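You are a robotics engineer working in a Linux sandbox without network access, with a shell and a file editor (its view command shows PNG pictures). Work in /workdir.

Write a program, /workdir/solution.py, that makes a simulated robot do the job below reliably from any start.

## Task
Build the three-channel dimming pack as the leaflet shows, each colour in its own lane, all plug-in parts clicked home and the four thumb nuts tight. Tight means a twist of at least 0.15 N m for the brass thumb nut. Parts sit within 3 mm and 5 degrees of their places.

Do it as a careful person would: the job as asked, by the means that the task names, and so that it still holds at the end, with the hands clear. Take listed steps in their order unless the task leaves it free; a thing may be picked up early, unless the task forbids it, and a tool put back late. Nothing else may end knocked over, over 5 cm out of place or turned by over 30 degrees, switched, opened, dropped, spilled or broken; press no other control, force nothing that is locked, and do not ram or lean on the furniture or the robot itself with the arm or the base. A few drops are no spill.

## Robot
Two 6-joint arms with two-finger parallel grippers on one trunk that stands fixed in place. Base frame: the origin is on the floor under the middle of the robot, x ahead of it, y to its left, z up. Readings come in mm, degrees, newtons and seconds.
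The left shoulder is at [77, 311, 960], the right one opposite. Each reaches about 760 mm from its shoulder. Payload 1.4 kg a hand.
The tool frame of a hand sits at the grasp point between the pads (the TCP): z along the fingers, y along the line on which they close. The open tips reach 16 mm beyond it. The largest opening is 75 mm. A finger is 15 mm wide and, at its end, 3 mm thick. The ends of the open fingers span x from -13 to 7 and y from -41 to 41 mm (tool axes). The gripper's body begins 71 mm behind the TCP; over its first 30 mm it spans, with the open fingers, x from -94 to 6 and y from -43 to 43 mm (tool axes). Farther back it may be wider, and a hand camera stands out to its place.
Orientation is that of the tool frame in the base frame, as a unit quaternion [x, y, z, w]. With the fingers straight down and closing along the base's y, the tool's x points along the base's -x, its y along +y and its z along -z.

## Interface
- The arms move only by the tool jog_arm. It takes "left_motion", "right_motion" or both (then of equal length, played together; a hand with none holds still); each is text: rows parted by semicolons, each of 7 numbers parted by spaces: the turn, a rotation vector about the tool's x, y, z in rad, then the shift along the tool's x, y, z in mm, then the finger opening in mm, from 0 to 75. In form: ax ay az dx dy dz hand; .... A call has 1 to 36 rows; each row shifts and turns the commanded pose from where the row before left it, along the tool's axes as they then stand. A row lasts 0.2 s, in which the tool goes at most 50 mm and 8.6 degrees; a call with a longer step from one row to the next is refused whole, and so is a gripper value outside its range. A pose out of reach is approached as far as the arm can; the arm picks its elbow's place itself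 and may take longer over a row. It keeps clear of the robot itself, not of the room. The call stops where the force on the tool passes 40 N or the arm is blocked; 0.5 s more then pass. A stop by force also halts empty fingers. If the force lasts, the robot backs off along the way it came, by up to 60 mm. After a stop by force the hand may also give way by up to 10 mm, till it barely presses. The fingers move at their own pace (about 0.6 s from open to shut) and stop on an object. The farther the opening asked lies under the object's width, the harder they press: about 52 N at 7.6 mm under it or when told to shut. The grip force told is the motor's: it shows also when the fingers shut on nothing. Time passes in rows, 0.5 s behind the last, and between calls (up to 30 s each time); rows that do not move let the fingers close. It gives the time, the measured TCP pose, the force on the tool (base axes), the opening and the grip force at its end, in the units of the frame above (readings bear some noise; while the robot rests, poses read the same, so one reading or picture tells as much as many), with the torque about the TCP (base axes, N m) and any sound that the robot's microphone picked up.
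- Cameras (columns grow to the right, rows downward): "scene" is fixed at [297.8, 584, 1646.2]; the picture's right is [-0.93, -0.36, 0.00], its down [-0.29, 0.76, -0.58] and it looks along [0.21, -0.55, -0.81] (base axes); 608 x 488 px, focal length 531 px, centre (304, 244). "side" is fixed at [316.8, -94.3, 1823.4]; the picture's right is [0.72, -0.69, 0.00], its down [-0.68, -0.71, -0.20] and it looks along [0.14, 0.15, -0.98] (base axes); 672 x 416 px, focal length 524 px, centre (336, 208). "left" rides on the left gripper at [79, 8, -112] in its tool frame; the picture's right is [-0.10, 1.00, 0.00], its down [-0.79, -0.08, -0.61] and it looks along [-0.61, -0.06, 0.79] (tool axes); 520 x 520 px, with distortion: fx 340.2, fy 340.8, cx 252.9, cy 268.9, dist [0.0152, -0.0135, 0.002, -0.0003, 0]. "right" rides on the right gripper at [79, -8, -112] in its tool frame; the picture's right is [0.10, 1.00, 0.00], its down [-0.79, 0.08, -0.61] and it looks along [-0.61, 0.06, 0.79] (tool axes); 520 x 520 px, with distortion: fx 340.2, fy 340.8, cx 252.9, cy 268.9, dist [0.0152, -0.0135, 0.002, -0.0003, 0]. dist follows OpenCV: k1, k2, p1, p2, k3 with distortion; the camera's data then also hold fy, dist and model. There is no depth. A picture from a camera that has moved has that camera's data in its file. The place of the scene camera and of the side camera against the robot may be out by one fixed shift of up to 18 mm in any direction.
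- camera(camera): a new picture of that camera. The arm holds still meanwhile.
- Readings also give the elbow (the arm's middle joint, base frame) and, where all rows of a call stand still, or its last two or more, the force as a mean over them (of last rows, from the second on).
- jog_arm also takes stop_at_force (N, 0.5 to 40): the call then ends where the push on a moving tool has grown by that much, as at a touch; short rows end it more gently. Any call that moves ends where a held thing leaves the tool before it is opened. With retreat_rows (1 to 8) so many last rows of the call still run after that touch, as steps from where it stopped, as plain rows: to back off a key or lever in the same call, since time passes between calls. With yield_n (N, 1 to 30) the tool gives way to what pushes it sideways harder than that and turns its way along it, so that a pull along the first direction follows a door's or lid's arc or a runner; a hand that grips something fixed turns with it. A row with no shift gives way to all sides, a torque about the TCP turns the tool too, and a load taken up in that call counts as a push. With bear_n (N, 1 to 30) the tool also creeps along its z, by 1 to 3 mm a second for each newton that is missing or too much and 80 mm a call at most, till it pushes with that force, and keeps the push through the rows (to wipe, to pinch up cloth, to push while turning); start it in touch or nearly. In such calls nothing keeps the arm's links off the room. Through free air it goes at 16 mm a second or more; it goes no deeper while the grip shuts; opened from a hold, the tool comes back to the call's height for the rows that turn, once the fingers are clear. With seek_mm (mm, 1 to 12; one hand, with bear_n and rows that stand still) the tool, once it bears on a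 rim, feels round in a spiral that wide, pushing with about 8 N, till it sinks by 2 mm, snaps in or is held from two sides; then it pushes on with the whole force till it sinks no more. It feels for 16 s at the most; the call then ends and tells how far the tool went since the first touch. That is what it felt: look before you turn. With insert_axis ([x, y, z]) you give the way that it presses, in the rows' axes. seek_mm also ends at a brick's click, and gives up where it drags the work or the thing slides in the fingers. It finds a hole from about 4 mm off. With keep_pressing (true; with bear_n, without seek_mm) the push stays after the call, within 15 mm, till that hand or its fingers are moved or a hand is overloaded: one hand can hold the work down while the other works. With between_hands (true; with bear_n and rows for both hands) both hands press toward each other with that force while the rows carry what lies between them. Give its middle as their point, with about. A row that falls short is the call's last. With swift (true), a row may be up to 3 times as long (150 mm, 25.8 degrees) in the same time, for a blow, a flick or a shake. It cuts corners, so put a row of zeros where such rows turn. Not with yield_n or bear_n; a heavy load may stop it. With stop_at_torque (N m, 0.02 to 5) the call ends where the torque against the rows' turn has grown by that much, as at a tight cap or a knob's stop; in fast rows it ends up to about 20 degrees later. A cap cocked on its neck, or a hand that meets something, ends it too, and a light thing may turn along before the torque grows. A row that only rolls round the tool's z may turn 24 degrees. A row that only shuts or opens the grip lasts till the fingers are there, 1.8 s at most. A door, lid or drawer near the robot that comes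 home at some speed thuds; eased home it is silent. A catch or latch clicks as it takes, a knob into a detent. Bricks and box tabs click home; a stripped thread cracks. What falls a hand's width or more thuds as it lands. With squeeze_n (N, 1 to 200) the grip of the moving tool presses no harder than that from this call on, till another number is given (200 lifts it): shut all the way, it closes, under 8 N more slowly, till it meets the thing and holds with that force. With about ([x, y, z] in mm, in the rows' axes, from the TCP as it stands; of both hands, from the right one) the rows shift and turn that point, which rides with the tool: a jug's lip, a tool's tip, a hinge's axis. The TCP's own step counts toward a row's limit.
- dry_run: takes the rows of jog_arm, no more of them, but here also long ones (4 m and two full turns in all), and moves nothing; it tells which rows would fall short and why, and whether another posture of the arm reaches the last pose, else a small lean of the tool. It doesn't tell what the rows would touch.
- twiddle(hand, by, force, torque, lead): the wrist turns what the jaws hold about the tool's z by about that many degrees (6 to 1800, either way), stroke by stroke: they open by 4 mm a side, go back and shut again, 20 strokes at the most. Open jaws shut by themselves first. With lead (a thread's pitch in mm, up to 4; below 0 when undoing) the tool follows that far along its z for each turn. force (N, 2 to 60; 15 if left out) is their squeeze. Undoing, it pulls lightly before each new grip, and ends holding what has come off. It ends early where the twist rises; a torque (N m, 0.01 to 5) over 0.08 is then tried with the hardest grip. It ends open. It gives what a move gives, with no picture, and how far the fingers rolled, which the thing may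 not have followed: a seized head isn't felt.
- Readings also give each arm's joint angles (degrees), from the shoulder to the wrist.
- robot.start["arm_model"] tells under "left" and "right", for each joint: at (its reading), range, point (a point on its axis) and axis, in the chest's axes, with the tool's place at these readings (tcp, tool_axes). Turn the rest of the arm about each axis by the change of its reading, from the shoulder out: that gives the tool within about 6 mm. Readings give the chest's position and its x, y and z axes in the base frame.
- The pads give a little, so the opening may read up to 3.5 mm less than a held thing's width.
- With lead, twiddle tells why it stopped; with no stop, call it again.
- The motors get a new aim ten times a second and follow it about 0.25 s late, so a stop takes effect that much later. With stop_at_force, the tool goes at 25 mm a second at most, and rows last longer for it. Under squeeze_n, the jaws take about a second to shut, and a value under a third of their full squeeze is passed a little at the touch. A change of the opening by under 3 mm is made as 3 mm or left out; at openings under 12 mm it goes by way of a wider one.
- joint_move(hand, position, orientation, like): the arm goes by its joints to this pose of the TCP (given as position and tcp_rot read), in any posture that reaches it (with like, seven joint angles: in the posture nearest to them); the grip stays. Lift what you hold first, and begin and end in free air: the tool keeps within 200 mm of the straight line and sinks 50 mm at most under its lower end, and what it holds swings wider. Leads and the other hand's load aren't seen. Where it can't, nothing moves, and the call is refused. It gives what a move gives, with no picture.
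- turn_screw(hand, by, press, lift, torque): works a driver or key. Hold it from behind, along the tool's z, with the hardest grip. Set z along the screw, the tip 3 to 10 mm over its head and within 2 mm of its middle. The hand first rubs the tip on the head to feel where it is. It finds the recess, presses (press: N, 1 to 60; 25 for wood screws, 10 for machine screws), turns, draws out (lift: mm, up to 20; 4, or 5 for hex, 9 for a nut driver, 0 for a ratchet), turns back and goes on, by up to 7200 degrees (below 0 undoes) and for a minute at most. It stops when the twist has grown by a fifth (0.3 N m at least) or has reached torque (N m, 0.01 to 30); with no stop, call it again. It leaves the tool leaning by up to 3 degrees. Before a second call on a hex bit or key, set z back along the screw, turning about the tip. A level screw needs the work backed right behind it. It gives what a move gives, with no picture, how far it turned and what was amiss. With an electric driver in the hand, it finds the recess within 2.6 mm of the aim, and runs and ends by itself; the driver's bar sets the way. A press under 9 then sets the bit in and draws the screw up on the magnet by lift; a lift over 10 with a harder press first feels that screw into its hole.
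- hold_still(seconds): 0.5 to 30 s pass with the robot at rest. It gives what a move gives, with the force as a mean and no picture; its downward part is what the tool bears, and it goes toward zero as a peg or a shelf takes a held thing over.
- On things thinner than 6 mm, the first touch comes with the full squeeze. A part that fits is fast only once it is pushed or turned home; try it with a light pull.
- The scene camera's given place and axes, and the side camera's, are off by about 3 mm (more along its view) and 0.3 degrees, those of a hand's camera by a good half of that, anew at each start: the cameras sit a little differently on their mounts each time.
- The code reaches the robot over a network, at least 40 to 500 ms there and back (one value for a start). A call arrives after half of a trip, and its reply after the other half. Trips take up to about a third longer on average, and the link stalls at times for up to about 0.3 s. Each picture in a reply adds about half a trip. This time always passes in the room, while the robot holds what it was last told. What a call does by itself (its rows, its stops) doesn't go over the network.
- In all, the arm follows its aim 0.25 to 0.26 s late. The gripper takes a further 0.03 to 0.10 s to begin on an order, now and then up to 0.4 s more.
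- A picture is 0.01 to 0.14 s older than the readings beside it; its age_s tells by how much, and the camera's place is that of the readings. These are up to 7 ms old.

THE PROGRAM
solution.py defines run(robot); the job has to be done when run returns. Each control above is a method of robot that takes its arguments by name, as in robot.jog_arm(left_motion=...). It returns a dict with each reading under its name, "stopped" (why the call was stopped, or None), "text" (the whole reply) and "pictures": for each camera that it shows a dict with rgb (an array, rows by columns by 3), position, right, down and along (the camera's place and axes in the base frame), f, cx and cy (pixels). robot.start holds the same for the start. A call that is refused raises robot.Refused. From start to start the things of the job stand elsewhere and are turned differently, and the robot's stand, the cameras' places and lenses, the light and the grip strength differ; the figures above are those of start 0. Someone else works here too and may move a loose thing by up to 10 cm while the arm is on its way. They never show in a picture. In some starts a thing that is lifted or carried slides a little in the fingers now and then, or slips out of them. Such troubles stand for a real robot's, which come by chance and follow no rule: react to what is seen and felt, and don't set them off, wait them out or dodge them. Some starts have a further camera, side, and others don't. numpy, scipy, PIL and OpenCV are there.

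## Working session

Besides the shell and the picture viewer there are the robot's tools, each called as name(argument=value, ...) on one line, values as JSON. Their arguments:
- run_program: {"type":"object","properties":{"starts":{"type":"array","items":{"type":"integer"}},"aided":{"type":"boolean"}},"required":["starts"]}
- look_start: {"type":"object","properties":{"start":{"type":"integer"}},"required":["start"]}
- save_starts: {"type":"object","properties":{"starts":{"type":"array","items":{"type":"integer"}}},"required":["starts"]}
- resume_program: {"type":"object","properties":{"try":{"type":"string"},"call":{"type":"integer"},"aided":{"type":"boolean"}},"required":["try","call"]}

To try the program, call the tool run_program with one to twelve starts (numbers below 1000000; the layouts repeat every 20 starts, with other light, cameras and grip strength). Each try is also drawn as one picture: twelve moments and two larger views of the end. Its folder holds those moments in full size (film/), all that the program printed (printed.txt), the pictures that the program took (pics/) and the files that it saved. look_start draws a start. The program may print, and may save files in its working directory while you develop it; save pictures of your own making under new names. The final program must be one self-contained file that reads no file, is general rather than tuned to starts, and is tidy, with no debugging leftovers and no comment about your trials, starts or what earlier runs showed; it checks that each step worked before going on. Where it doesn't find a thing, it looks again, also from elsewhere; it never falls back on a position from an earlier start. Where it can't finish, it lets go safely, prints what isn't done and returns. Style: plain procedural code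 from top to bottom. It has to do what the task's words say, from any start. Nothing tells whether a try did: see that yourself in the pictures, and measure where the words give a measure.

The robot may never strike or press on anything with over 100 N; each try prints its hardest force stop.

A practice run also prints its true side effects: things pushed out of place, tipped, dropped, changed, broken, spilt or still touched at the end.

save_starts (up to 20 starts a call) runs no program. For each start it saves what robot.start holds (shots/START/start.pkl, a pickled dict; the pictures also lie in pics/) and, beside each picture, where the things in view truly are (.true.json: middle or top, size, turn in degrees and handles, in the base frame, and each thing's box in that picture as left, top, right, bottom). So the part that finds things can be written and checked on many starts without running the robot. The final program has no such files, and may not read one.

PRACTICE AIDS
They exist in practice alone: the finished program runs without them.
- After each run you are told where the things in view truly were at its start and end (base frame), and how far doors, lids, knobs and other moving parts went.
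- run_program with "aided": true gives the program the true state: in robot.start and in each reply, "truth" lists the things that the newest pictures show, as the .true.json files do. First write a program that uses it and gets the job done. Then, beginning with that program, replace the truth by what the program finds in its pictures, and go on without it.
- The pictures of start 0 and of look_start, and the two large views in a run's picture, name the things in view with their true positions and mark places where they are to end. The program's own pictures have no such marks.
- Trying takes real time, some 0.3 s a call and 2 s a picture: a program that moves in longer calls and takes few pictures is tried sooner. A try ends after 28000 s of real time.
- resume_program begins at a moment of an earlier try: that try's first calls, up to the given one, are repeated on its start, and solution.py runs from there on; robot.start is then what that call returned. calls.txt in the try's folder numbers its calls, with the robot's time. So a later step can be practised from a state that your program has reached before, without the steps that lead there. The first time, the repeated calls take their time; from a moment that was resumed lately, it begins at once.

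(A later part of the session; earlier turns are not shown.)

```bash
cd /workdir; cat src/88_case* src/90_job* src/86_nuts*
```

```text
# ---------------------------------------------------------------------------------------------------- moving the case

WORKING_X, LONGEST_PULL, INNER_WALL, HOOK_DEPTH, HOOK_ROOM = 410., 140., 63.3, 15., 6.
SLIDE = np.array([1., 1., 0., 0., 0., 90.])


def refind_case():
    """Looks for the case where it was last seen, and wherever else a view suggests."""
    last = state['case']
    for hand in sorted(HANDS, key=lambda hand: hand != nearer_hand(last[:3, 3])):
        for angles, distance in (((0, 15), 290), ((45, 25), 340), ((-45, 25), 400)):
            for view in close_views(hand, last[:3, 3], [angles], distance):
                if fitted_at(PLATE_SEAT):
                    guesses = [guess @ inverse(PLATE_SEAT) for guess in guess_plate(view)]
                else:
                    guesses = guess_case(view)
                for guess in (last, *guesses):
                    move_case(guess)
                    try:
                        return see_case(view)
                    except Trouble:
                        move_case(last)
    raise Trouble('the case was not found again')


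def clear_the_way(distance):
    """Moves aside whatever lies where the case is to be drawn."""
    lane = [([block(distance + 30, 266, -TABLE_DROP, 0, -distance / 2 - 66)], state['case'])]
    state['reserved'] = lane
    for _ in range(14):
        if len(state['parts']) < state['counted']:
            search()
        tops = height_map(lane, 0)
        in_the_way = [part for part in loose(state['parts']) if part['kind'] != 'plate'
                      and clearance(tops, part['pose'], part['shape']['corners']) < 100]
        if not in_the_way:
            return
        if not any(move_aside(part) for part in sorted(in_the_way, key=lambda part: -part['pose'][2, 3])):
            break
    raise Trouble('the way for the case could not be cleared')


def slide(hand, goal, lift=0.):
    """Takes the tool to a goal in short steps, leaning into the way as hard as the sliding case needs.

    A turn counts as the way that it makes at the lever in SLIDE. A lifting force takes some of the case's weight
    off the mat; it is lessened whenever the tool rides up.
    """
    arm, start = state[hand], tool_pose(hand)
    whole = step_between(start, goal)
    length, way = np.linalg.norm(whole * SLIDE), unit(whole * SLIDE) * SLIDE
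    done, force, stops = 0., 3., 0
    while done < length - 2 and force < 26 and stops < 4:
        wanted = min(done + 16, length + 4)
        ahead = nudged(start, whole * wanted / length)
        leaning = deflection(hand, force * way[:3] + lift * UP, ahead[:3, 3], force * way[3:])
        ran = play(hand, paced(hand, [arm['aim'], readings_for(hand, ahead) + arm['droop'] + leaning], .3))
        done, before = step_between(start, tool_pose(hand)) @ way, done
        force += .12 * (wanted - done) + (done - before < 2) if ran else -1
        lift -= .4 * np.clip((tool_pose(hand) - ahead)[2, 3] - 1, 0, 5)
        stops += not ran
        #D log('    drag %.0f of %.0f F %.1f L %.1f'%(done,length,force,lift),step_between(ahead,tool_pose(hand))/U6)
    relax(hand)


def draw_case_near():
    """Hooks the open fingers behind the near wall and draws the case to where the arms can press firmly."""
    drawn = -carry(inverse(state['station']), [state['case'][:3, 3]])[0, 0]
    distance = min(state['case'][0, 3] - WORKING_X, LONGEST_PULL - drawn)
    if distance < 15:
        return
    clear_the_way(distance)
    refind_case()
    tilts = np.arange(0, 41, 3) * DEG
    tips = [[HOOK_ROOM - INNER_WALL + HOOK_DEPTH * math.tan(tilt), 0, RIM - HOOK_DEPTH] for tilt in tilts]
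    hooks = frame(tips, tool_turn(0., tilts)) @ frame([-FINGER_EDGE, 0, -FINGER[0, 0]])
    start, end, tops = state['case'], state['case'] @ frame([-distance, 0, 0]), height_map(obstacles(), 1)
    scores = {hand: ease(hand, start @ hooks, 75., tops) + ease(hand, end @ hooks, 75., None) for hand in HANDS}
    hand = max(HANDS, key=lambda hand: scores[hand].max())
    if scores[hand].max() < NO / 2:
        raise Trouble('the case is out of reach')
    hook = hooks[scores[hand].argmax()]
    #D log('hook',hand,tiltyaw(start@hook),distance)
    take_turn(hand)
    travel(hand, raised(start @ hook, APPROACH), 75.)
    creep(hand, start @ hook, 1.2)
    slide(hand, end @ frame([-HOOK_ROOM, 0, 0]) @ hook)
    move_case(tool_pose(hand) @ inverse(hook) @ frame([HOOK_ROOM, 0, 0]))
    follow(hand, straight(hand, tool_pose(hand), state['case'] @ hook), .3)
    rise(hand)
    state['reserved'] = []
    refind_case()
    #D log('DRAWN',step_between(end,state['case'])/U6)
    if apart(end, state['case']) > 20:
        raise Trouble('the case did not follow')


def case_astray():
    return np.linalg.norm(step_between(state['case'], state['station']) * SLIDE) > 30


def put_case_back():
    """Takes the finished pack by its handles and slides it to where the case stood."""
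    if not case_astray():
        return
    refind_case()
    plan = plate_grasp(fitted_at(PLATE_SEAT), state['station'] @ PLATE_SEAT, state['parts'])
    hand, grasp = plan['hand'], PLATE_SEAT @ plan['grasp']
    take_turn(hand)
    travel(hand, raised(state['case'] @ grasp, APPROACH), 75.)
    creep(hand, raised(see_case(look(hand)) @ grasp, APPROACH), 1.5)
    creep(hand, state['case'] @ grasp, 1.)
    if abs(set_gap(hand, 0.) - HANDLE_SPAN) > 4:
        raise Trouble('the fingers missed the handles')
    slide(hand, state['station'] @ grasp, 9.)
    move_case(tool_pose(hand) @ inverse(grasp))
    set_gap(hand, 75.)
    rise(hand)
    refind_case()
    #D log('BACK',step_between(state['station'],state['case'])/U6)
    if case_astray():
        raise Trouble('the pack did not follow')


# ---------------------------------------------------------------------------------------------------- the job

TIME_LIMIT = 10000.


def move_aside(part):
    """Moves a part to a free place. Tells whether anything has changed."""
    known = part.get('examined')
    part = look_closely(part)
    plan = part and plan_aside(part)
    #D log('aside',plan and (plan['hand'],plan['width'],'%.1f'%plan['score'],tiltyaw(part['pose']@plan['turned']@plan['grasp']),tiltyaw(plan['release']@plan['grasp']),carry(inverse(state['station']),[plan['rest'][:3,3]])[0]))
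    if plan:
        pick(part, plan)
        set_down(plan)
    return bool(plan) or not known


def neighbours(part, within):
    """Loose parts that lie close to a part, the nearest first."""
    distances = [(np.linalg.norm((other['pose'] - part['pose'])[:2, 3]), k) for k, other in enumerate(state['parts'])
                 if other is not part and other['kind'] != 'plate' and not other.get('fitted')]
    return [state['parts'][k] for distance, k in sorted(distances) if distance < within]


def covering(part):
    return [other for other in neighbours(part, 26) if other['pose'][2, 3] > part['pose'][2, 3] + 8]


def fetch(name, colour, seat):
    """Takes up a part in a grip with which it can be fitted, after regrasps if need be. Gives the plan for that."""
    for _ in range(9):
        if not loose(parts_of(name, colour)) or len(state['parts']) < state['counted']:
            search()
        goal = state['case'] @ seat
        choices = sorted(loose(parts_of(name, colour)), key=lambda part: (
            part.get('blocked', 0), bool(covering(part)), not part.get('staged'), apart(part['pose'], goal)))
        if not choices:
            raise Trouble(f'no {colour} {name} was found')
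        part = look_closely(choices[0])
        if not part or part['kind'] != name or any(move_aside(other) for other in covering(part)):
            continue
        plan = plan_move(part, goal)
        #D log('plan',brief(part),plan and (plan['hand'],float(plan['width']),'%.1f'%plan['score'],tiltyaw(part['pose']@plan['turned']@plan['grasp']),tiltyaw(plan.get('seat',plan.get('release'))@plan['grasp']),'seat' in plan))
        if not plan:
            part['blocked'] = part.get('blocked', 0) + 1
            crowd = [part, *neighbours(part, 75)]
            if not any(move_aside(other) for other in (crowd if part['blocked'] == 1 else reversed(crowd))):
                part['examined'] = False
                break
            continue
        pick(part, plan)
        if 'seat' in plan:
            return plan
        set_down(plan)
    raise Trouble(f'no {colour} {name} could be taken up')


def fit_part(name, colour, seat):
    if name == 'plate' and not fitted_at(seat):
        fit_plate()
    elif not fitted_at(seat):
        (start_nut if name == 'nut' else plug_in)(fetch(name, colour, seat))
    if name == 'nut' and not fitted_at(seat).get('tight'):
        run_down(fitted_at(seat), seat)


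def leaflet():
    """The parts in the leaflet's order, each with its colour and its seat on the case."""
    lanes, top = list(zip(LANES, LANE_COLOURS)), RIM + 3
    alike = {'outlet': 'white', 'fuse': 'yellow'}
    modules = [(name, alike.get(name, colour), frame([x, y, KINDS[name]['size'][2] / 2]))
               for name, (x, *_) in SOCKETS.items() for y, colour in lanes]
    nuts = [('nut', 'yellow', frame([x, y, top + 8.5])) for x, y in STUDS]
    lenses = [('lens', colour, frame([SOCKETS['fuse'][0], y, top + 4])) for y, colour in lanes]
    knobs = [('knob', colour, frame([SOCKETS['dimmer'][0], y, top + 10])) for y, colour in lanes]
    return [*modules, ('plate', 'black', PLATE_SEAT), *nuts, *lenses, *knobs]


def free_hands():
    """Puts down what a hand still holds, opens the fingers and lifts the hands clear."""
    for hand in HANDS:
        part = state[hand].get('held')
        if part and abs(reading(hand, 'finger_gap') - part['gap']) < 3:
            set_down(plan_putting_away(hand))
        state[hand].pop('held', None)
        set_gap(hand, reading(hand, 'finger_gap') + OPENING, squeeze_n=FULL_GRIP)
        rise(hand)


def withdraw():
    free_hands()
    for hand in HANDS:
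        park(hand)


def persist(step, *arguments):
    """Carries out a step and tells whether it worked. After trouble it frees the hands and tries again."""
    for state['setbacks'] in range(7 if step is withdraw or state['reply']['clock'] < TIME_LIMIT else 0):
        try:
            if state['setbacks']:
                free_hands()
            if state['setbacks'] and state['counted'] and step is not withdraw:
                refind_case()
            step(*arguments)
            return True
        except (Trouble, ValueError, state['robot'].Refused) as trouble:
            print(f'Setback: {trouble}')
            #D log('TROUBLE',trouble); checkpoint('trouble')
    return False


def run(robot):
    begin(robot)
    steps = leaflet()
    if persist(locate_case) and all(persist(calibrate, hand) for hand in HANDS) and persist(search):
        persist(draw_case_near)
        while steps and persist(fit_part, *steps[0]):
            steps.pop(0)
        if not steps and not persist(put_case_back):
            print('Not done: sliding the pack back to where the case stood')
    if not persist(withdraw):
        print('Not done: moving the hands clear')
    print('Not done: ' + ', '.join(f'{colour} {name}' for name, colour, _ in steps) if steps else 'The pack is built.')
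# ---------------------------------------------------------------------------------------------------- the thumb nuts

THREAD, FREE_TURNS, MOST_TURNS, PINCH_OVER_NUT, NUT_OPENING = 6.1, 5.8, 13., 3., 36.
YAW_STEP, STROKE_STEPS, SHORT_STEPS = 5 * DEG, 30, 12
RUNNING, TIGHT = .14, .35


def turned_round(pose, point, angles):
    """The pose, turned about the vertical through a point."""
    return frame(point, about(2, angles)) @ frame(-point) @ pose


def longest_stroke(hand, pose, point):
    """Tool poses through the best clockwise stroke that the arm can make by turning a pose round a point."""
    poses = turned_round(pose, point, -np.arange(72 + STROKE_STEPS) * YAW_STEP)
    able = np.minimum(joint_slack(hand, poses), joint_slack(hand, raised(poses, APPROACH))) > 4
    crooks = np.minimum(arm_joints(hand, poses)[:, 2], 0)
    runs = [(j - i + 4 * crooks[i:j].min(), i, j)
            for i in range(72) for j in range(i + 7, i + STROKE_STEPS + 2) if able[i:j].all()]
    _, first, last = max(runs, default=(0, 0, 0))
    return poses[first:last]


def nut_stroke(hand, point):
    """The stroke round a nut on its stud. Far from the shoulder a leaning tool gets farther round."""
    grasps = frame(point + PINCH_OVER_NUT * UP, tool_turn(0., np.array([0, 7, 14, 21]) * DEG)) @ frame(-PINCH)
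    return max((longest_stroke(hand, grasp, point) for grasp in grasps), key=len)


def sweep(hand, poses, gap, load=0., **options):
    """Sets the fingers, then takes the tool briskly through poses, bearing down by a load."""
    joints = readings_for(hand, poses)
    drag = FRICTION * np.clip(np.gradient(joints, axis=0) / (.1 * DEG), -1, 1)
    aims = joints + state[hand]['droop'] + drag + deflection(hand, -load * UP, poses[0, :3, 3])
    rows = np.vstack([state[hand]['aim'], paced(hand, np.vstack([state[hand]['aim'], aims]), 1.7)])
    return play(hand, rows, [gap] * len(rows), swift=True, **options)


def holds(hand):
    """Pulls lightly at what the fingers grip, and tells whether it stays down."""
    start = tool_pose(hand)
    aim = readings_for(hand, raised(start, 11.)) + state[hand]['droop']
    play(hand, [*paced(hand, [state[hand]['aim'], aim], .3), aim])
    risen = (tool_pose(hand) - start)[2, 3]
    #D log('  PULL',step_between(start,tool_pose(hand))/U6,reading(hand,'wrist_force'),reading(hand,'finger_gap'))
    relax(hand)
    return risen < 2.8


def start_nut(plan):
    """Sets the held nut on its stud and gives it its first turn."""
    hand = plan['hand']
    nut = state[hand]['held']
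    stroke = longest_stroke(hand, plan['seat'] @ inverse(nut['grip']), plan['seat'][:3, 3])
    if not len(stroke):
        raise Trouble('the nut cannot be turned with this grip')
    seat, angles = inverse(state['case']) @ stroke[0] @ nut['grip'], -np.arange(len(stroke)) * YAW_STEP
    seen, bias = line_up(hand, seat, THREAD + 4.5)
    for aim in [np.zeros(3)] * 4 + [*circle(1.3, 0, count=7)[[0, 3, 6, 2, 5, 1, 4]]]:
        goal = frame(aim) @ raised(seen, THREAD + 4.5) @ inverse(nut['grip'])
        if not state[hand]['anchored']:
            travel(hand, raised(goal, RUN_UP))
        come_down(hand, goal, bias, 10.)
        rock(hand, seen[:3, 3], 3.)
        seen, off = sight_seat(hand, seat)
        #D log('  NUT LANDED',off/U6,'stroke',len(stroke),'aim',aim[:2])
        off[:3] += gauge_grip(hand, off[2] - THREAD - .3)
        bias[:2] -= .6 * np.clip(off[:2] - aim[:2], -3, 3)
        #D log('    gauged',off[:3])
        if np.linalg.norm(off[:2]) > 1.6 + np.linalg.norm(aim):
            continue
        poses = turned_round(tool_pose(hand), (tool_pose(hand) @ nut['grip'])[:3, 3], angles)
        sweep(hand, poses, 0., 3.)
        if holds(hand):
            del state[hand]['held'], nut['grip']
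            nut.update(pose=state['case'] @ seat, fitted=True, hand=hand, turns=-angles[-1] / (2 * math.pi))
            state['parts'].append(nut)
            return set_gap(hand, NUT_OPENING)
        sweep(hand, raised(poses[::-1], 12.), 0.)
    raise Trouble('the nut could not be set on its stud')


def tighten(hand, point):
    """Twists a nut with the full grip, little by little. Tells whether it has become tight.

    The torque read includes about 0.1 N m of the wrist's own friction, and is noisy.
    """
    arm, torques = state[hand], [0., 0.]
    set_gap(hand, 0., squeeze_n=FULL_GRIP)
    while len(torques) < 20 and np.mean(torques[-3:]) < TIGHT:
        ahead = readings_for(hand, turned_round(tool_pose(hand), point, -1.5 * DEG))
        drag = FRICTION * np.sign(ahead - read_joints(hand))
        aim = ahead + arm['droop'] + drag + deflection(hand, -3 * UP, point, -1400 * TIGHT * UP)
        play(hand, [(arm['aim'] + aim) / 2, aim, aim])
        #D log('    twist',reading(hand,'torque'),'J6 %.1f'%(read_joints(hand)[5]/DEG))
        torques.append(reading(hand, 'torque')[2])
        if torques[-1] < RUNNING:
            return False
    relax(hand)
    return np.mean(torques[-3:]) >= TIGHT


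def run_down(nut, seat):
    """Turns a started nut down stroke by stroke, and then tight.

    Long strokes with a light grip do the free turns. Near the seat each stroke is short and follows a try to tighten.
    """
    hand, seen, bias = nut['hand'], state['case'] @ seat, np.zeros(3)
    stroke = frame(-seen[:3, 3]) @ nut_stroke(hand, seen[:3, 3])
    steps = len(stroke) - 1
    if steps < 1:
        raise Trouble('the nut is out of reach')
    for count in itertools.takewhile(lambda _: nut['turns'] < MOST_TURNS, itertools.count()):
        poses = frame(seen[:3, 3] + max(THREAD - 3 - nut['turns'], 0) * UP) @ stroke
        away = step_between(tool_pose(hand), poses[steps])
        if not state[hand]['anchored'] or np.linalg.norm(away[:3]) > 15 or np.linalg.norm(away[3:]) > 15 * DEG:
            take_turn(hand)
            travel(hand, poses[steps], NUT_OPENING)
        if not sweep(hand, frame(bias) @ poses[steps::-1], NUT_OPENING):
            raise Trouble('the hand could not turn round the nut')
        bias = np.clip(bias + .5 * step_between(tool_pose(hand), poses[0])[:3], -5, 5)
        if count % 3 == 0:
            seen = see_case(look(hand)) @ seat
            #D v=look(hand); q=refit(v,nut,raised(seen,max(THREAD-nut['turns'],0)),spread((.7,.7,2),1)); log('  nut turns %.2f'%nut['turns'],q is not None and step_between(seen,q)[:3])
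        left = round((FREE_TURNS - nut['turns']) * 2 * math.pi / YAW_STEP)
        if left < 6 and tighten(hand, seen[:3, 3]):
            nut['tight'] = True
            set_gap(hand, NUT_OPENING)
            return rise(hand)
        steps = min(max(left, SHORT_STEPS), len(stroke) - 1)
        if not sweep(hand, poses[:steps + 1], 0., 2., squeeze_n=LIGHT_GRIP):
            set_gap(hand, NUT_OPENING)
            nut['turns'] = max(nut['turns'], FREE_TURNS)
        elif reading(hand, 'finger_gap') < KINDS['nut']['size'][0] / 2:
            break
        #D log('    end',step_between(tool_pose(hand),poses[steps])[:3],reading(hand,'torque'),reading(hand,'finger_gap'))
        nut['turns'] += steps * YAW_STEP / (2 * math.pi)
    forget(nut)
    raise Trouble('the nut did not get tight')
```

```bash
cd /workdir; cat src/75_handle* src/80_plug* src/84_plate*
```

```text
# ---------------------------------------------------------------------------------------------------- handling parts

RUN_UP, LIGHT_GRIP, FULL_GRIP = 18., 12, 200


def turned_spread(turn, covariance):
    """A covariance given in a frame's axes, in outer axes."""
    both = np.kron(np.eye(2), turn)
    return both @ covariance @ both.T


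def refit(view, part, pose, *priors):
    """The pose at which one view shows a part, or None. Each further prior is looser, and has to fit clearly better."""
    if part['kind'] == 'plate':
        fit = fit_edges([view], PLATE, pose, priors[-1], (), (14, 5, 2.5), 40)
        #D log('    refit plate match %.2f n %d'%(fit['match'],fit['count']),step_between(pose,fit['pose'])/U6)
        return fit['pose'] if fit['match'] > .45 else None
    others = blockers_near(pose[:3, 3], part)
    in_front = rising_past(others, pose[:3, 3]) if 'grip' not in part else []
    outlines, body, fits = [outline_map(view, part['colour'], in_front)], KINDS[part['kind']]['body'], []
    for rank, prior in enumerate(priors):
        guess = fit_outlines([view], outlines, body, pose[None], prior)[0][0]
        for fit in (fit_edges([view], part['shape'], pose, prior, others, (10, 4, 2.5), 24),
                    fit_edges([view], part['shape'], pose, prior, others, (4, 2.5), 1, guess)):
            misfit = fit_outlines([view], outlines, body, fit['pose'][None], spread(.01, .01))[2][0]
            fits.append(dict(fit, score=fit['match'] - misfit - .12 * rank))
    fit = max(fits, key=lambda fit: fit['score'])
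    labels = labels_at(view, colour_labels(view), carry(fit['pose'], .6 * body))
    coloured = (labels == 1 + COLOURS.index(part['colour'])).sum() / max((labels != HIDDEN).sum(), 1)
    #D log('    refit',part['kind'],np.array([f['score'] for f in fits]),'match %.2f n %d col %.2f'%(fit['match'],fit['count'],coloured),step_between(pose,fit['pose'])/U6)
    return fit['pose'] if fit['match'] > np.interp(coloured, (.4, .6, 1), (.55, .35, .27)) else None


def along_sight(camera, pose, height):
    """The shift along a camera's line of sight that raises a pose by so much."""
    sight = unit((pose - camera)[:3, 3])
    return height * sight / min(sight[2], -.4)


def check_grip(view, fresh=False):
    """Makes sure that the part is still held, and measures whether it has slid in the fingers.

    One view tells little about depth and lean, so unless the grip is fresh they count only together with a shift
    across the line of sight.
    """
    part, turn, doubt = state[view['hand']]['held'], view['tool'][:3, :3], .9 if fresh else .25
    if abs(view['gap'] - part['gap']) > 3:
        raise Trouble(f'the {part["kind"]} has slipped')
    steady = turned_spread(turn, spread(doubt, (.1, 2 * doubt, .1)))
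    slid = turned_spread(turn, spread((1.5, doubt, 1.5), (.1, 6, .1))) + spread((0, 0, 3), 0)
    before = view['tool'] @ part['grip']
    pose = refit(view, part, before, steady, slid)
    if pose is not None:
        step, sight = step_between(before, pose), unit((before - view['camera'])[:3, 3])
        depth = step[:3] @ sight
        if np.linalg.norm(step[:3] - depth * sight) < max(1.5, .3 * abs(depth)):
            step[:3] -= (.5 if fresh else 1) * depth * sight
            step[3:] /= 1 if fresh else max(1, np.linalg.norm(step[3:]) / (1.5 * DEG))
        part['grip'] = inverse(view['tool']) @ nudged(before, step)


def creep(hand, goal, within):
    """Goes straight to a goal close by, and settles there."""
    for _ in range(3):
        if apart(tool_pose(hand), goal) > 3:
            follow(hand, straight(hand, tool_pose(hand), goal), .3, learn=.7)
    settle(hand, goal, within)
    #D log('    creep',step_between(tool_pose(hand),goal)/U6)


def pick(part, plan):
    """Takes a part up from where it lies."""
    hand, hold = plan['hand'], plan['turned'] @ plan['grasp']
    take_turn(hand)
    askew = plan.get('askew', 0)
    travel(hand, raised(part['pose'] @ hold, APPROACH), min(plan['width'] + OPENING + askew, 75.))
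    doubt = spread((3, 3, 1), (.5, .5, 3)) if part['resting'] else spread((3, 3, 1.5), (2, 2, 3))
    view = look(hand)
    pose = refit(view, part, part['pose'], doubt)
    forget(part)
    if pose is None and not sight_blocked(hand, part['pose'] @ hold, height_map(obstacles())):
        raise Trouble(f'the {part["kind"]} is no longer there')
    pose = part['pose'] if pose is None else pose
    if part['kind'] in KINDS and KINDS[part['kind']]['round']:
        pose = frame(along_sight(view['camera'], pose, -.8 * (pose - part['pose'])[2, 3])) @ pose
    creep(hand, raised(pose @ hold, APPROACH), 1.5)
    creep(hand, pose @ hold, .8)
    gap = set_gap(hand, 0, squeeze_n=LIGHT_GRIP if askew else FULL_GRIP)
    #D log('    shut',gap,'for',plan['width'],reading(hand,'grasp_force'))
    if not -4.5 < gap - plan['width'] < 2.5 + askew:
        raise Trouble(f'the fingers missed the {part["kind"]}')
    landed = carry(inverse(pose @ hold), [tool_pose(hand)[:3, 3]])[0]
    part.update(pose=pose @ plan['turned'], grip=frame(-landed * [1, 0, 1]) @ inverse(plan['grasp']), gap=gap)
    state[hand]['held'] = part
    follow(hand, straight(hand, tool_pose(hand), raised(pose @ hold, APPROACH)), .3)
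    check_grip(look(hand), fresh=True)


def let_go(hand, pose, opening):
    """Opens the fingers, notes where the part stays, and draws the hand up."""
    part = state[hand].pop('held')
    del part['grip']
    part['pose'] = pose
    state['parts'].append(part)
    set_gap(hand, reading(hand, 'finger_gap') + opening)
    follow(hand, straight(hand, tool_pose(hand), raised(tool_pose(hand), APPROACH)), .3)


def set_down(plan):
    """Puts the held part on the mat, to be taken again in another way."""
    hand = plan['hand']
    part = state[hand]['held']
    travel(hand, raised(plan['release'] @ inverse(part['grip']), 14))
    check_grip(look(hand))
    creep(hand, raised(plan['release'] @ inverse(part['grip']), -1.2), 1.5)
    part.update(examined=False, staged=part.get('staged', 0) + 1, resting=True)
    let_go(hand, plan['rest'], OPENING + 3)


def deflection(hand, force, point, torque=(0, 0, 0)):
    """How far past their place the joints must be aimed to exert a force at a point, and a torque in N mm."""
    return arm_jacobian(hand, read_joints(hand), point).T @ np.r_[force, torque] / STIFFNESS * 1.07


def move_case(pose):
    """Notes that the case, with all that is fitted to it, stands elsewhere."""
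    pose = case_pose([*pose[:2, 3], rotation_vector(pose[:3, :3])[2]])
    for part in state['parts']:
        if part.get('fitted'):
            part['pose'] = pose @ inverse(state['case']) @ part['pose']
    state['case'] = pose


def see_case(view):
    """The pose at which a view shows the case, going by the plate once that is on."""
    held, plate = state[view['hand']].get('held'), fitted_at(PLATE_SEAT)
    blockers = blockers_of(plate)[1:] + ([(held['shape'], view['tool'] @ held['grip'])] if held else [])
    shape, place = (PLATE, PLATE_SEAT) if plate else (CASE, np.eye(4))
    for shift, reaches, tries in ((2.5, (10, 5, 3), 20), (8, (30, 8, 3), 150)):
        prior = spread((shift, shift, 2.5), (.4, .4, shift / 3))
        fit = fit_edges([view], shape, state['case'] @ place, prior, blockers, reaches, tries)
        #D log('    case match %.2f n %d'%(fit['match'],fit['count']),step_between(state['case']@place,fit['pose'])/U6)
        if fit['count'] > 60 and fit['match'] > .52:
            move_case(fit['pose'] @ inverse(place))
            return fit['pose'] @ inverse(place)
    raise Trouble('the case could not be made out')


def check_reach(hand, goal, bias):
    """Refuses a goal that the arm can't take with the grip that it has, or keeps missing."""
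    if joint_slack(hand, goal) < -1 or np.linalg.norm(bias[:3]) > 14:
        raise Trouble(f'the {hand} arm cannot bring the {state[hand]["held"]["kind"]} to its seat')


def come_down(hand, goal, bias, depth=0.):
    """Descends evenly on the goal, aimed off by a bias, and on past it by a depth."""
    check_reach(hand, goal, bias)
    joints = straight(hand, raised(nudged(goal, bias), RUN_UP), raised(nudged(goal, bias), -depth))
    top = readings_for(hand, raised(nudged(goal, bias), RUN_UP))
    lag = state[hand]['droop'] + FRICTION * np.clip((joints[-1] - top) / (.8 * DEG), -1, 1)
    run_up = paced(hand, [state[hand]['aim'], top + state[hand]['droop']], .4)
    if not play(hand, np.vstack([run_up, paced(hand, np.vstack([top, joints]) + lag, .13)])):
        raise Trouble(f'the {hand} arm was stopped: {state["reply"]["stopped"]}')


def sight_seat(hand, seat):
    """Where one view shows a seat, and the step from there to the held part."""
    view = look(hand)
    check_grip(view)
    seen = (state['case'] if state[hand]['held']['kind'] == 'plate' else see_case(view)) @ seat
    return seen, step_between(seen, view['tool'] @ state[hand]['held']['grip'])


def line_up(hand, seat, height):
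    """Rehearses the descent on a seat, by views that show both part and seat.

    Gives the seat as these views place it, and the bias with which the tool has to be aimed.
    """
    part, seen, bias = state[hand]['held'], state['case'] @ seat, np.zeros(6)
    check_reach(hand, raised(seen, height) @ inverse(part['grip']), bias)
    travel(hand, raised(seen, height + RUN_UP) @ inverse(part['grip']))
    for count in range(1, 6):
        goal = raised(seen, height + 3 * (count == 1)) @ inverse(part['grip'])
        come_down(hand, goal, bias)
        miss = step_between(tool_pose(hand), goal)
        bias += miss * (.9, .55, .45, .45, .45)[count - 1]
        seen = nudged(seen, step_between(seen, sight_seat(hand, seat)[0]) / min(count, 2))
        #D log('    line_up miss',miss/U6,'off',step_between(seen,tool_pose(hand)@part['grip'])/U6)
        if count > 1 and np.linalg.norm(miss[:2]) < 1.3:
            break
    return seen, bias


# ---------------------------------------------------------------------------------------------------- plugging in

MOUTHS = dict(outlet=6.8, fuse=6.8, dimmer=6.8, lens=POST, knob=15.)
ASIDE = 4.2


def snapped():
    return 'snap' in state['sounds'] or 'click' in state['sounds']


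def rock(hand, point, force):
    """Bears down lightly and twists to and fro, so that a part finds its way past the chamfers."""
    joints, start = read_joints(hand), state[hand]['aim']
    push = deflection(hand, -UP, point)
    twist = np.linalg.solve(arm_jacobian(hand, joints, point), np.r_[0, 0, 0, 0, 0, DEG])
    loads = [(.3, 0), (.6, 0), (1, 1.5), (1, 3), (1, 0), (1, -3), (1, -1.5), (1, 2), (1, -1), (1, 0), (.5, 0)]
    play(hand, [start + share * force * push + angle * twist for share, angle in loads])


def press(hand, point, force):
    """Pushes straight down at a point and eases off again. Tells whether something has snapped home."""
    arm, push = state[hand], deflection(hand, -UP, point)
    rest = read_joints(hand) + arm['droop']
    full = rest + force * push
    play(hand, np.vstack([paced(hand, [arm['aim'], full], .6), full, paced(hand, [full, rest + 2 * push], .8)]))
    #D log('    press %.0f'%force,'J2 %.1f'%(force*push[1]/DEG),state['sounds'].strip())
    return snapped()


def press_home(hand, point, again):
    """Presses harder and harder, as far as the arm can keep it up; when it is done again, briefly beyond that."""
    most = min(38., 11.3 * DEG / abs(deflection(hand, -UP, point)[1]))
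    return any(press(hand, point, share * most) for share in ((1, 1.2, 1.4) if again else (.6, .8, 1)))


def relax(hand):
    """Takes the load off the arm, so that it stays where it is when the fingers open."""
    play(hand, paced(hand, [state[hand]['aim'], read_joints(hand) + state[hand]['droop']], .4))


def gauge_grip(hand, excess):
    """Corrects the held part's depth in the picture, which one view hardly tells, when it seems too high by so much."""
    part, tool = state[hand]['held'], tool_pose(hand)
    shift = along_sight(tool @ camera_mount(hand), tool @ part['grip'], -np.clip(excess, -7, 7))
    part['grip'] = inverse(tool) @ frame(shift) @ tool @ part['grip']
    return shift


def grip_higher(hand):
    """Takes a seated part a little higher up, in case the fingers come to rest before it is home."""
    part = state[hand]['held']
    relax(hand)
    pose, higher = tool_pose(hand) @ part['grip'], raised(tool_pose(hand), 2.5)
    set_gap(hand, part['gap'] + 7)
    settle(hand, higher, .4)
    set_gap(hand, 0.)
    part['grip'] = inverse(tool_pose(hand)) @ pose
    #D log('  HIGHER',step_between(higher,tool_pose(hand))/U6)


def touch_mouth(hand, seat, seen, bias):
    """Sets the held part on the mouth of its seat, a little aside, to feel how deep it lies in the grip."""
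    part = state[hand]['held']
    mouth = MOUTHS[part['kind']]
    sides = raised(seen, mouth) @ inverse(part['grip']) @ frame([[0, -ASIDE, 0], [0, ASIDE, 0]])
    side = sides[clearance(height_map(obstacles(), 4), sides, hand_points(part['gap'])).argmax()]
    come_down(hand, raised(side, 3.5), bias, 11.)
    off = sight_seat(hand, seat)[1]
    #D log('  TOUCH',part['kind'],off/U6,'excess %.1f'%(off[2]-mouth),'tool over aim %.1f'%(tool_pose(hand)[2,3]-side[2,3]))
    if abs(off[:3] @ side[:3, 1]) > 2.3:
        gauge_grip(hand, off[2] - mouth)


def plug_in(plan):
    """Lowers the held part into its seat, feeling round for it if need be, and presses it until it snaps home."""
    hand, seat = plan['hand'], inverse(state['case']) @ plan['seat']
    part = state[hand]['held']
    mouth, presses = MOUTHS[part['kind']], 0
    seen, bias = line_up(hand, seat, mouth + 3.5)
    state['sounds'] = ''
    touch_mouth(hand, seat, seen, bias)
    for attempt, aim in enumerate([np.zeros(3)] * 3 + [*circle(1.2, 0, count=7)[[0, 3, 6, 2, 5, 1, 4]]]):
        if snapped() or presses == 2:
            break
        goal = frame(aim) @ raised(seen, mouth + 3.5) @ inverse(part['grip'])
        if not state[hand]['anchored']:
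            travel(hand, raised(goal, RUN_UP))
        come_down(hand, goal, bias, 9.)
        rock(hand, seen[:3, 3], 5.)
        if not snapped():
            seen, off = sight_seat(hand, seat)
            #D log('  LANDED',part['kind'],off/U6,'aim',aim[:2],'tips %.1f'%(carry(inverse(part['grip']),hand_points(part['gap']))[:,2].min()+KINDS[part['kind']]['size'][2]/2))
            if off[2] > mouth + .7:
                off[:3] += gauge_grip(hand, off[2] - mouth)
            if off[2] < mouth - 1.2 or part['kind'] in SOCKETS and attempt % 4 == 3:
                if not press_home(hand, seen[:3, 3], presses > 0) and not presses and off[2] < mouth - 1.2:
                    grip_higher(hand)
                presses += 1
            bias[:2] -= .6 * np.clip(off[:2] - aim[:2], -3, 3)
    if not snapped():
        raise Trouble(f'the {part["kind"]} did not go home')
    #D log('  HOME',part['kind'],step_between(seen,look(hand)['tool']@part['grip'])/U6)
    relax(hand)
    part['fitted'] = True
    let_go(hand, state['case'] @ seat, 7)


# ---------------------------------------------------------------------------------------------------- the face plate

HANDLE_SPAN, HANDLE_BAR = 68., 25.


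def plate_grasp(plate, goal, riders=()):
    """The best grasp across both handles that takes the plate, and the parts that ride along, to a goal."""
    tilts = np.arange(-20, 46, 3) * DEG
    grasps = frame([4, 0, HANDLE_BAR - 2], tool_turn(0., tilts)) @ frame(-PINCH)
    now, then = height_map(obstacles(), 1), height_map(obstacles([plate, *riders]) + [(PLATE['solids'], goal)], 1)
    scores = {hand: ease(hand, plate['pose'] @ grasps, 75., now) + ease(hand, goal @ grasps, 75., then)
              for hand in HANDS}
    hand = max(HANDS, key=lambda hand: scores[hand].max())
    if scores[hand].max() < NO / 2:
        raise Trouble('the plate is out of reach')
    return dict(hand=hand, turned=np.eye(4), grasp=grasps[scores[hand].argmax()], width=HANDLE_SPAN)


def stir(hand, point, off, radius):
    """Bears down lightly and circles, with a twist to and fro, so that pegs that are a step off find their holes."""
    joints, arm = read_joints(hand), state[hand]
    rest = joints + arm['droop'] + deflection(hand, -3 * UP, point)
    phase = np.arange(1, 33) * 2 * math.pi / 9
    swell = radius * np.sin(np.arange(1, 33) * math.pi / 32) ** .7
    circling = np.column_stack([np.cos(phase), np.sin(phase), np.zeros((32, 3)), np.sin(phase * 1.62) * .3 * DEG])
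    steps = swell[:, None] * circling - off * [1, 1, 0, .7, .7, .7]
    rows = rest + np.linalg.solve(arm_jacobian(hand, joints, point), steps.T).T
    play(hand, np.vstack([(arm['aim'] + rows[0]) / 2, rows]))


def fit_plate():
    """Lowers the plate over the dimmers' shafts and the studs."""
    if not parts_of('plate'):
        search()
    if not parts_of('plate'):
        raise Trouble('the plate was not found')
    plate = parts_of('plate')[0]
    plan = plate_grasp(plate, state['case'] @ PLATE_SEAT)
    hand = plan['hand']
    take_turn(hand)
    travel(hand, raised(state['case'] @ PLATE_SEAT @ plan['grasp'], 25.), 75.)
    see_case(look(hand))
    pick(plate, plan)
    seen, bias = line_up(hand, PLATE_SEAT, 24.)
    come_down(hand, raised(seen, 24.) @ inverse(plate['grip']), bias, 20.)
    for radius in (3, 3, 5, 5, 7, 7, 9, 9, 11):
        off = step_between(seen, tool_pose(hand) @ plate['grip'])
        #D log('  PLATE',off/U6,reading(hand,'wrist_force')); look(hand)
        if off[2] < 2.5:
            break
        stir(hand, seen[:3, 3], off, radius)
    else:
        raise Trouble('the plate did not go down')
    press(hand, seen[:3, 3], 8.)
    relax(hand)
    #D log('  PLATE END',step_between(seen, tool_pose(hand) @ plate['grip'])/U6)
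    plate['fitted'] = True
    let_go(hand, state['case'] @ PLATE_SEAT, 9)
    see_case(look(hand))
```

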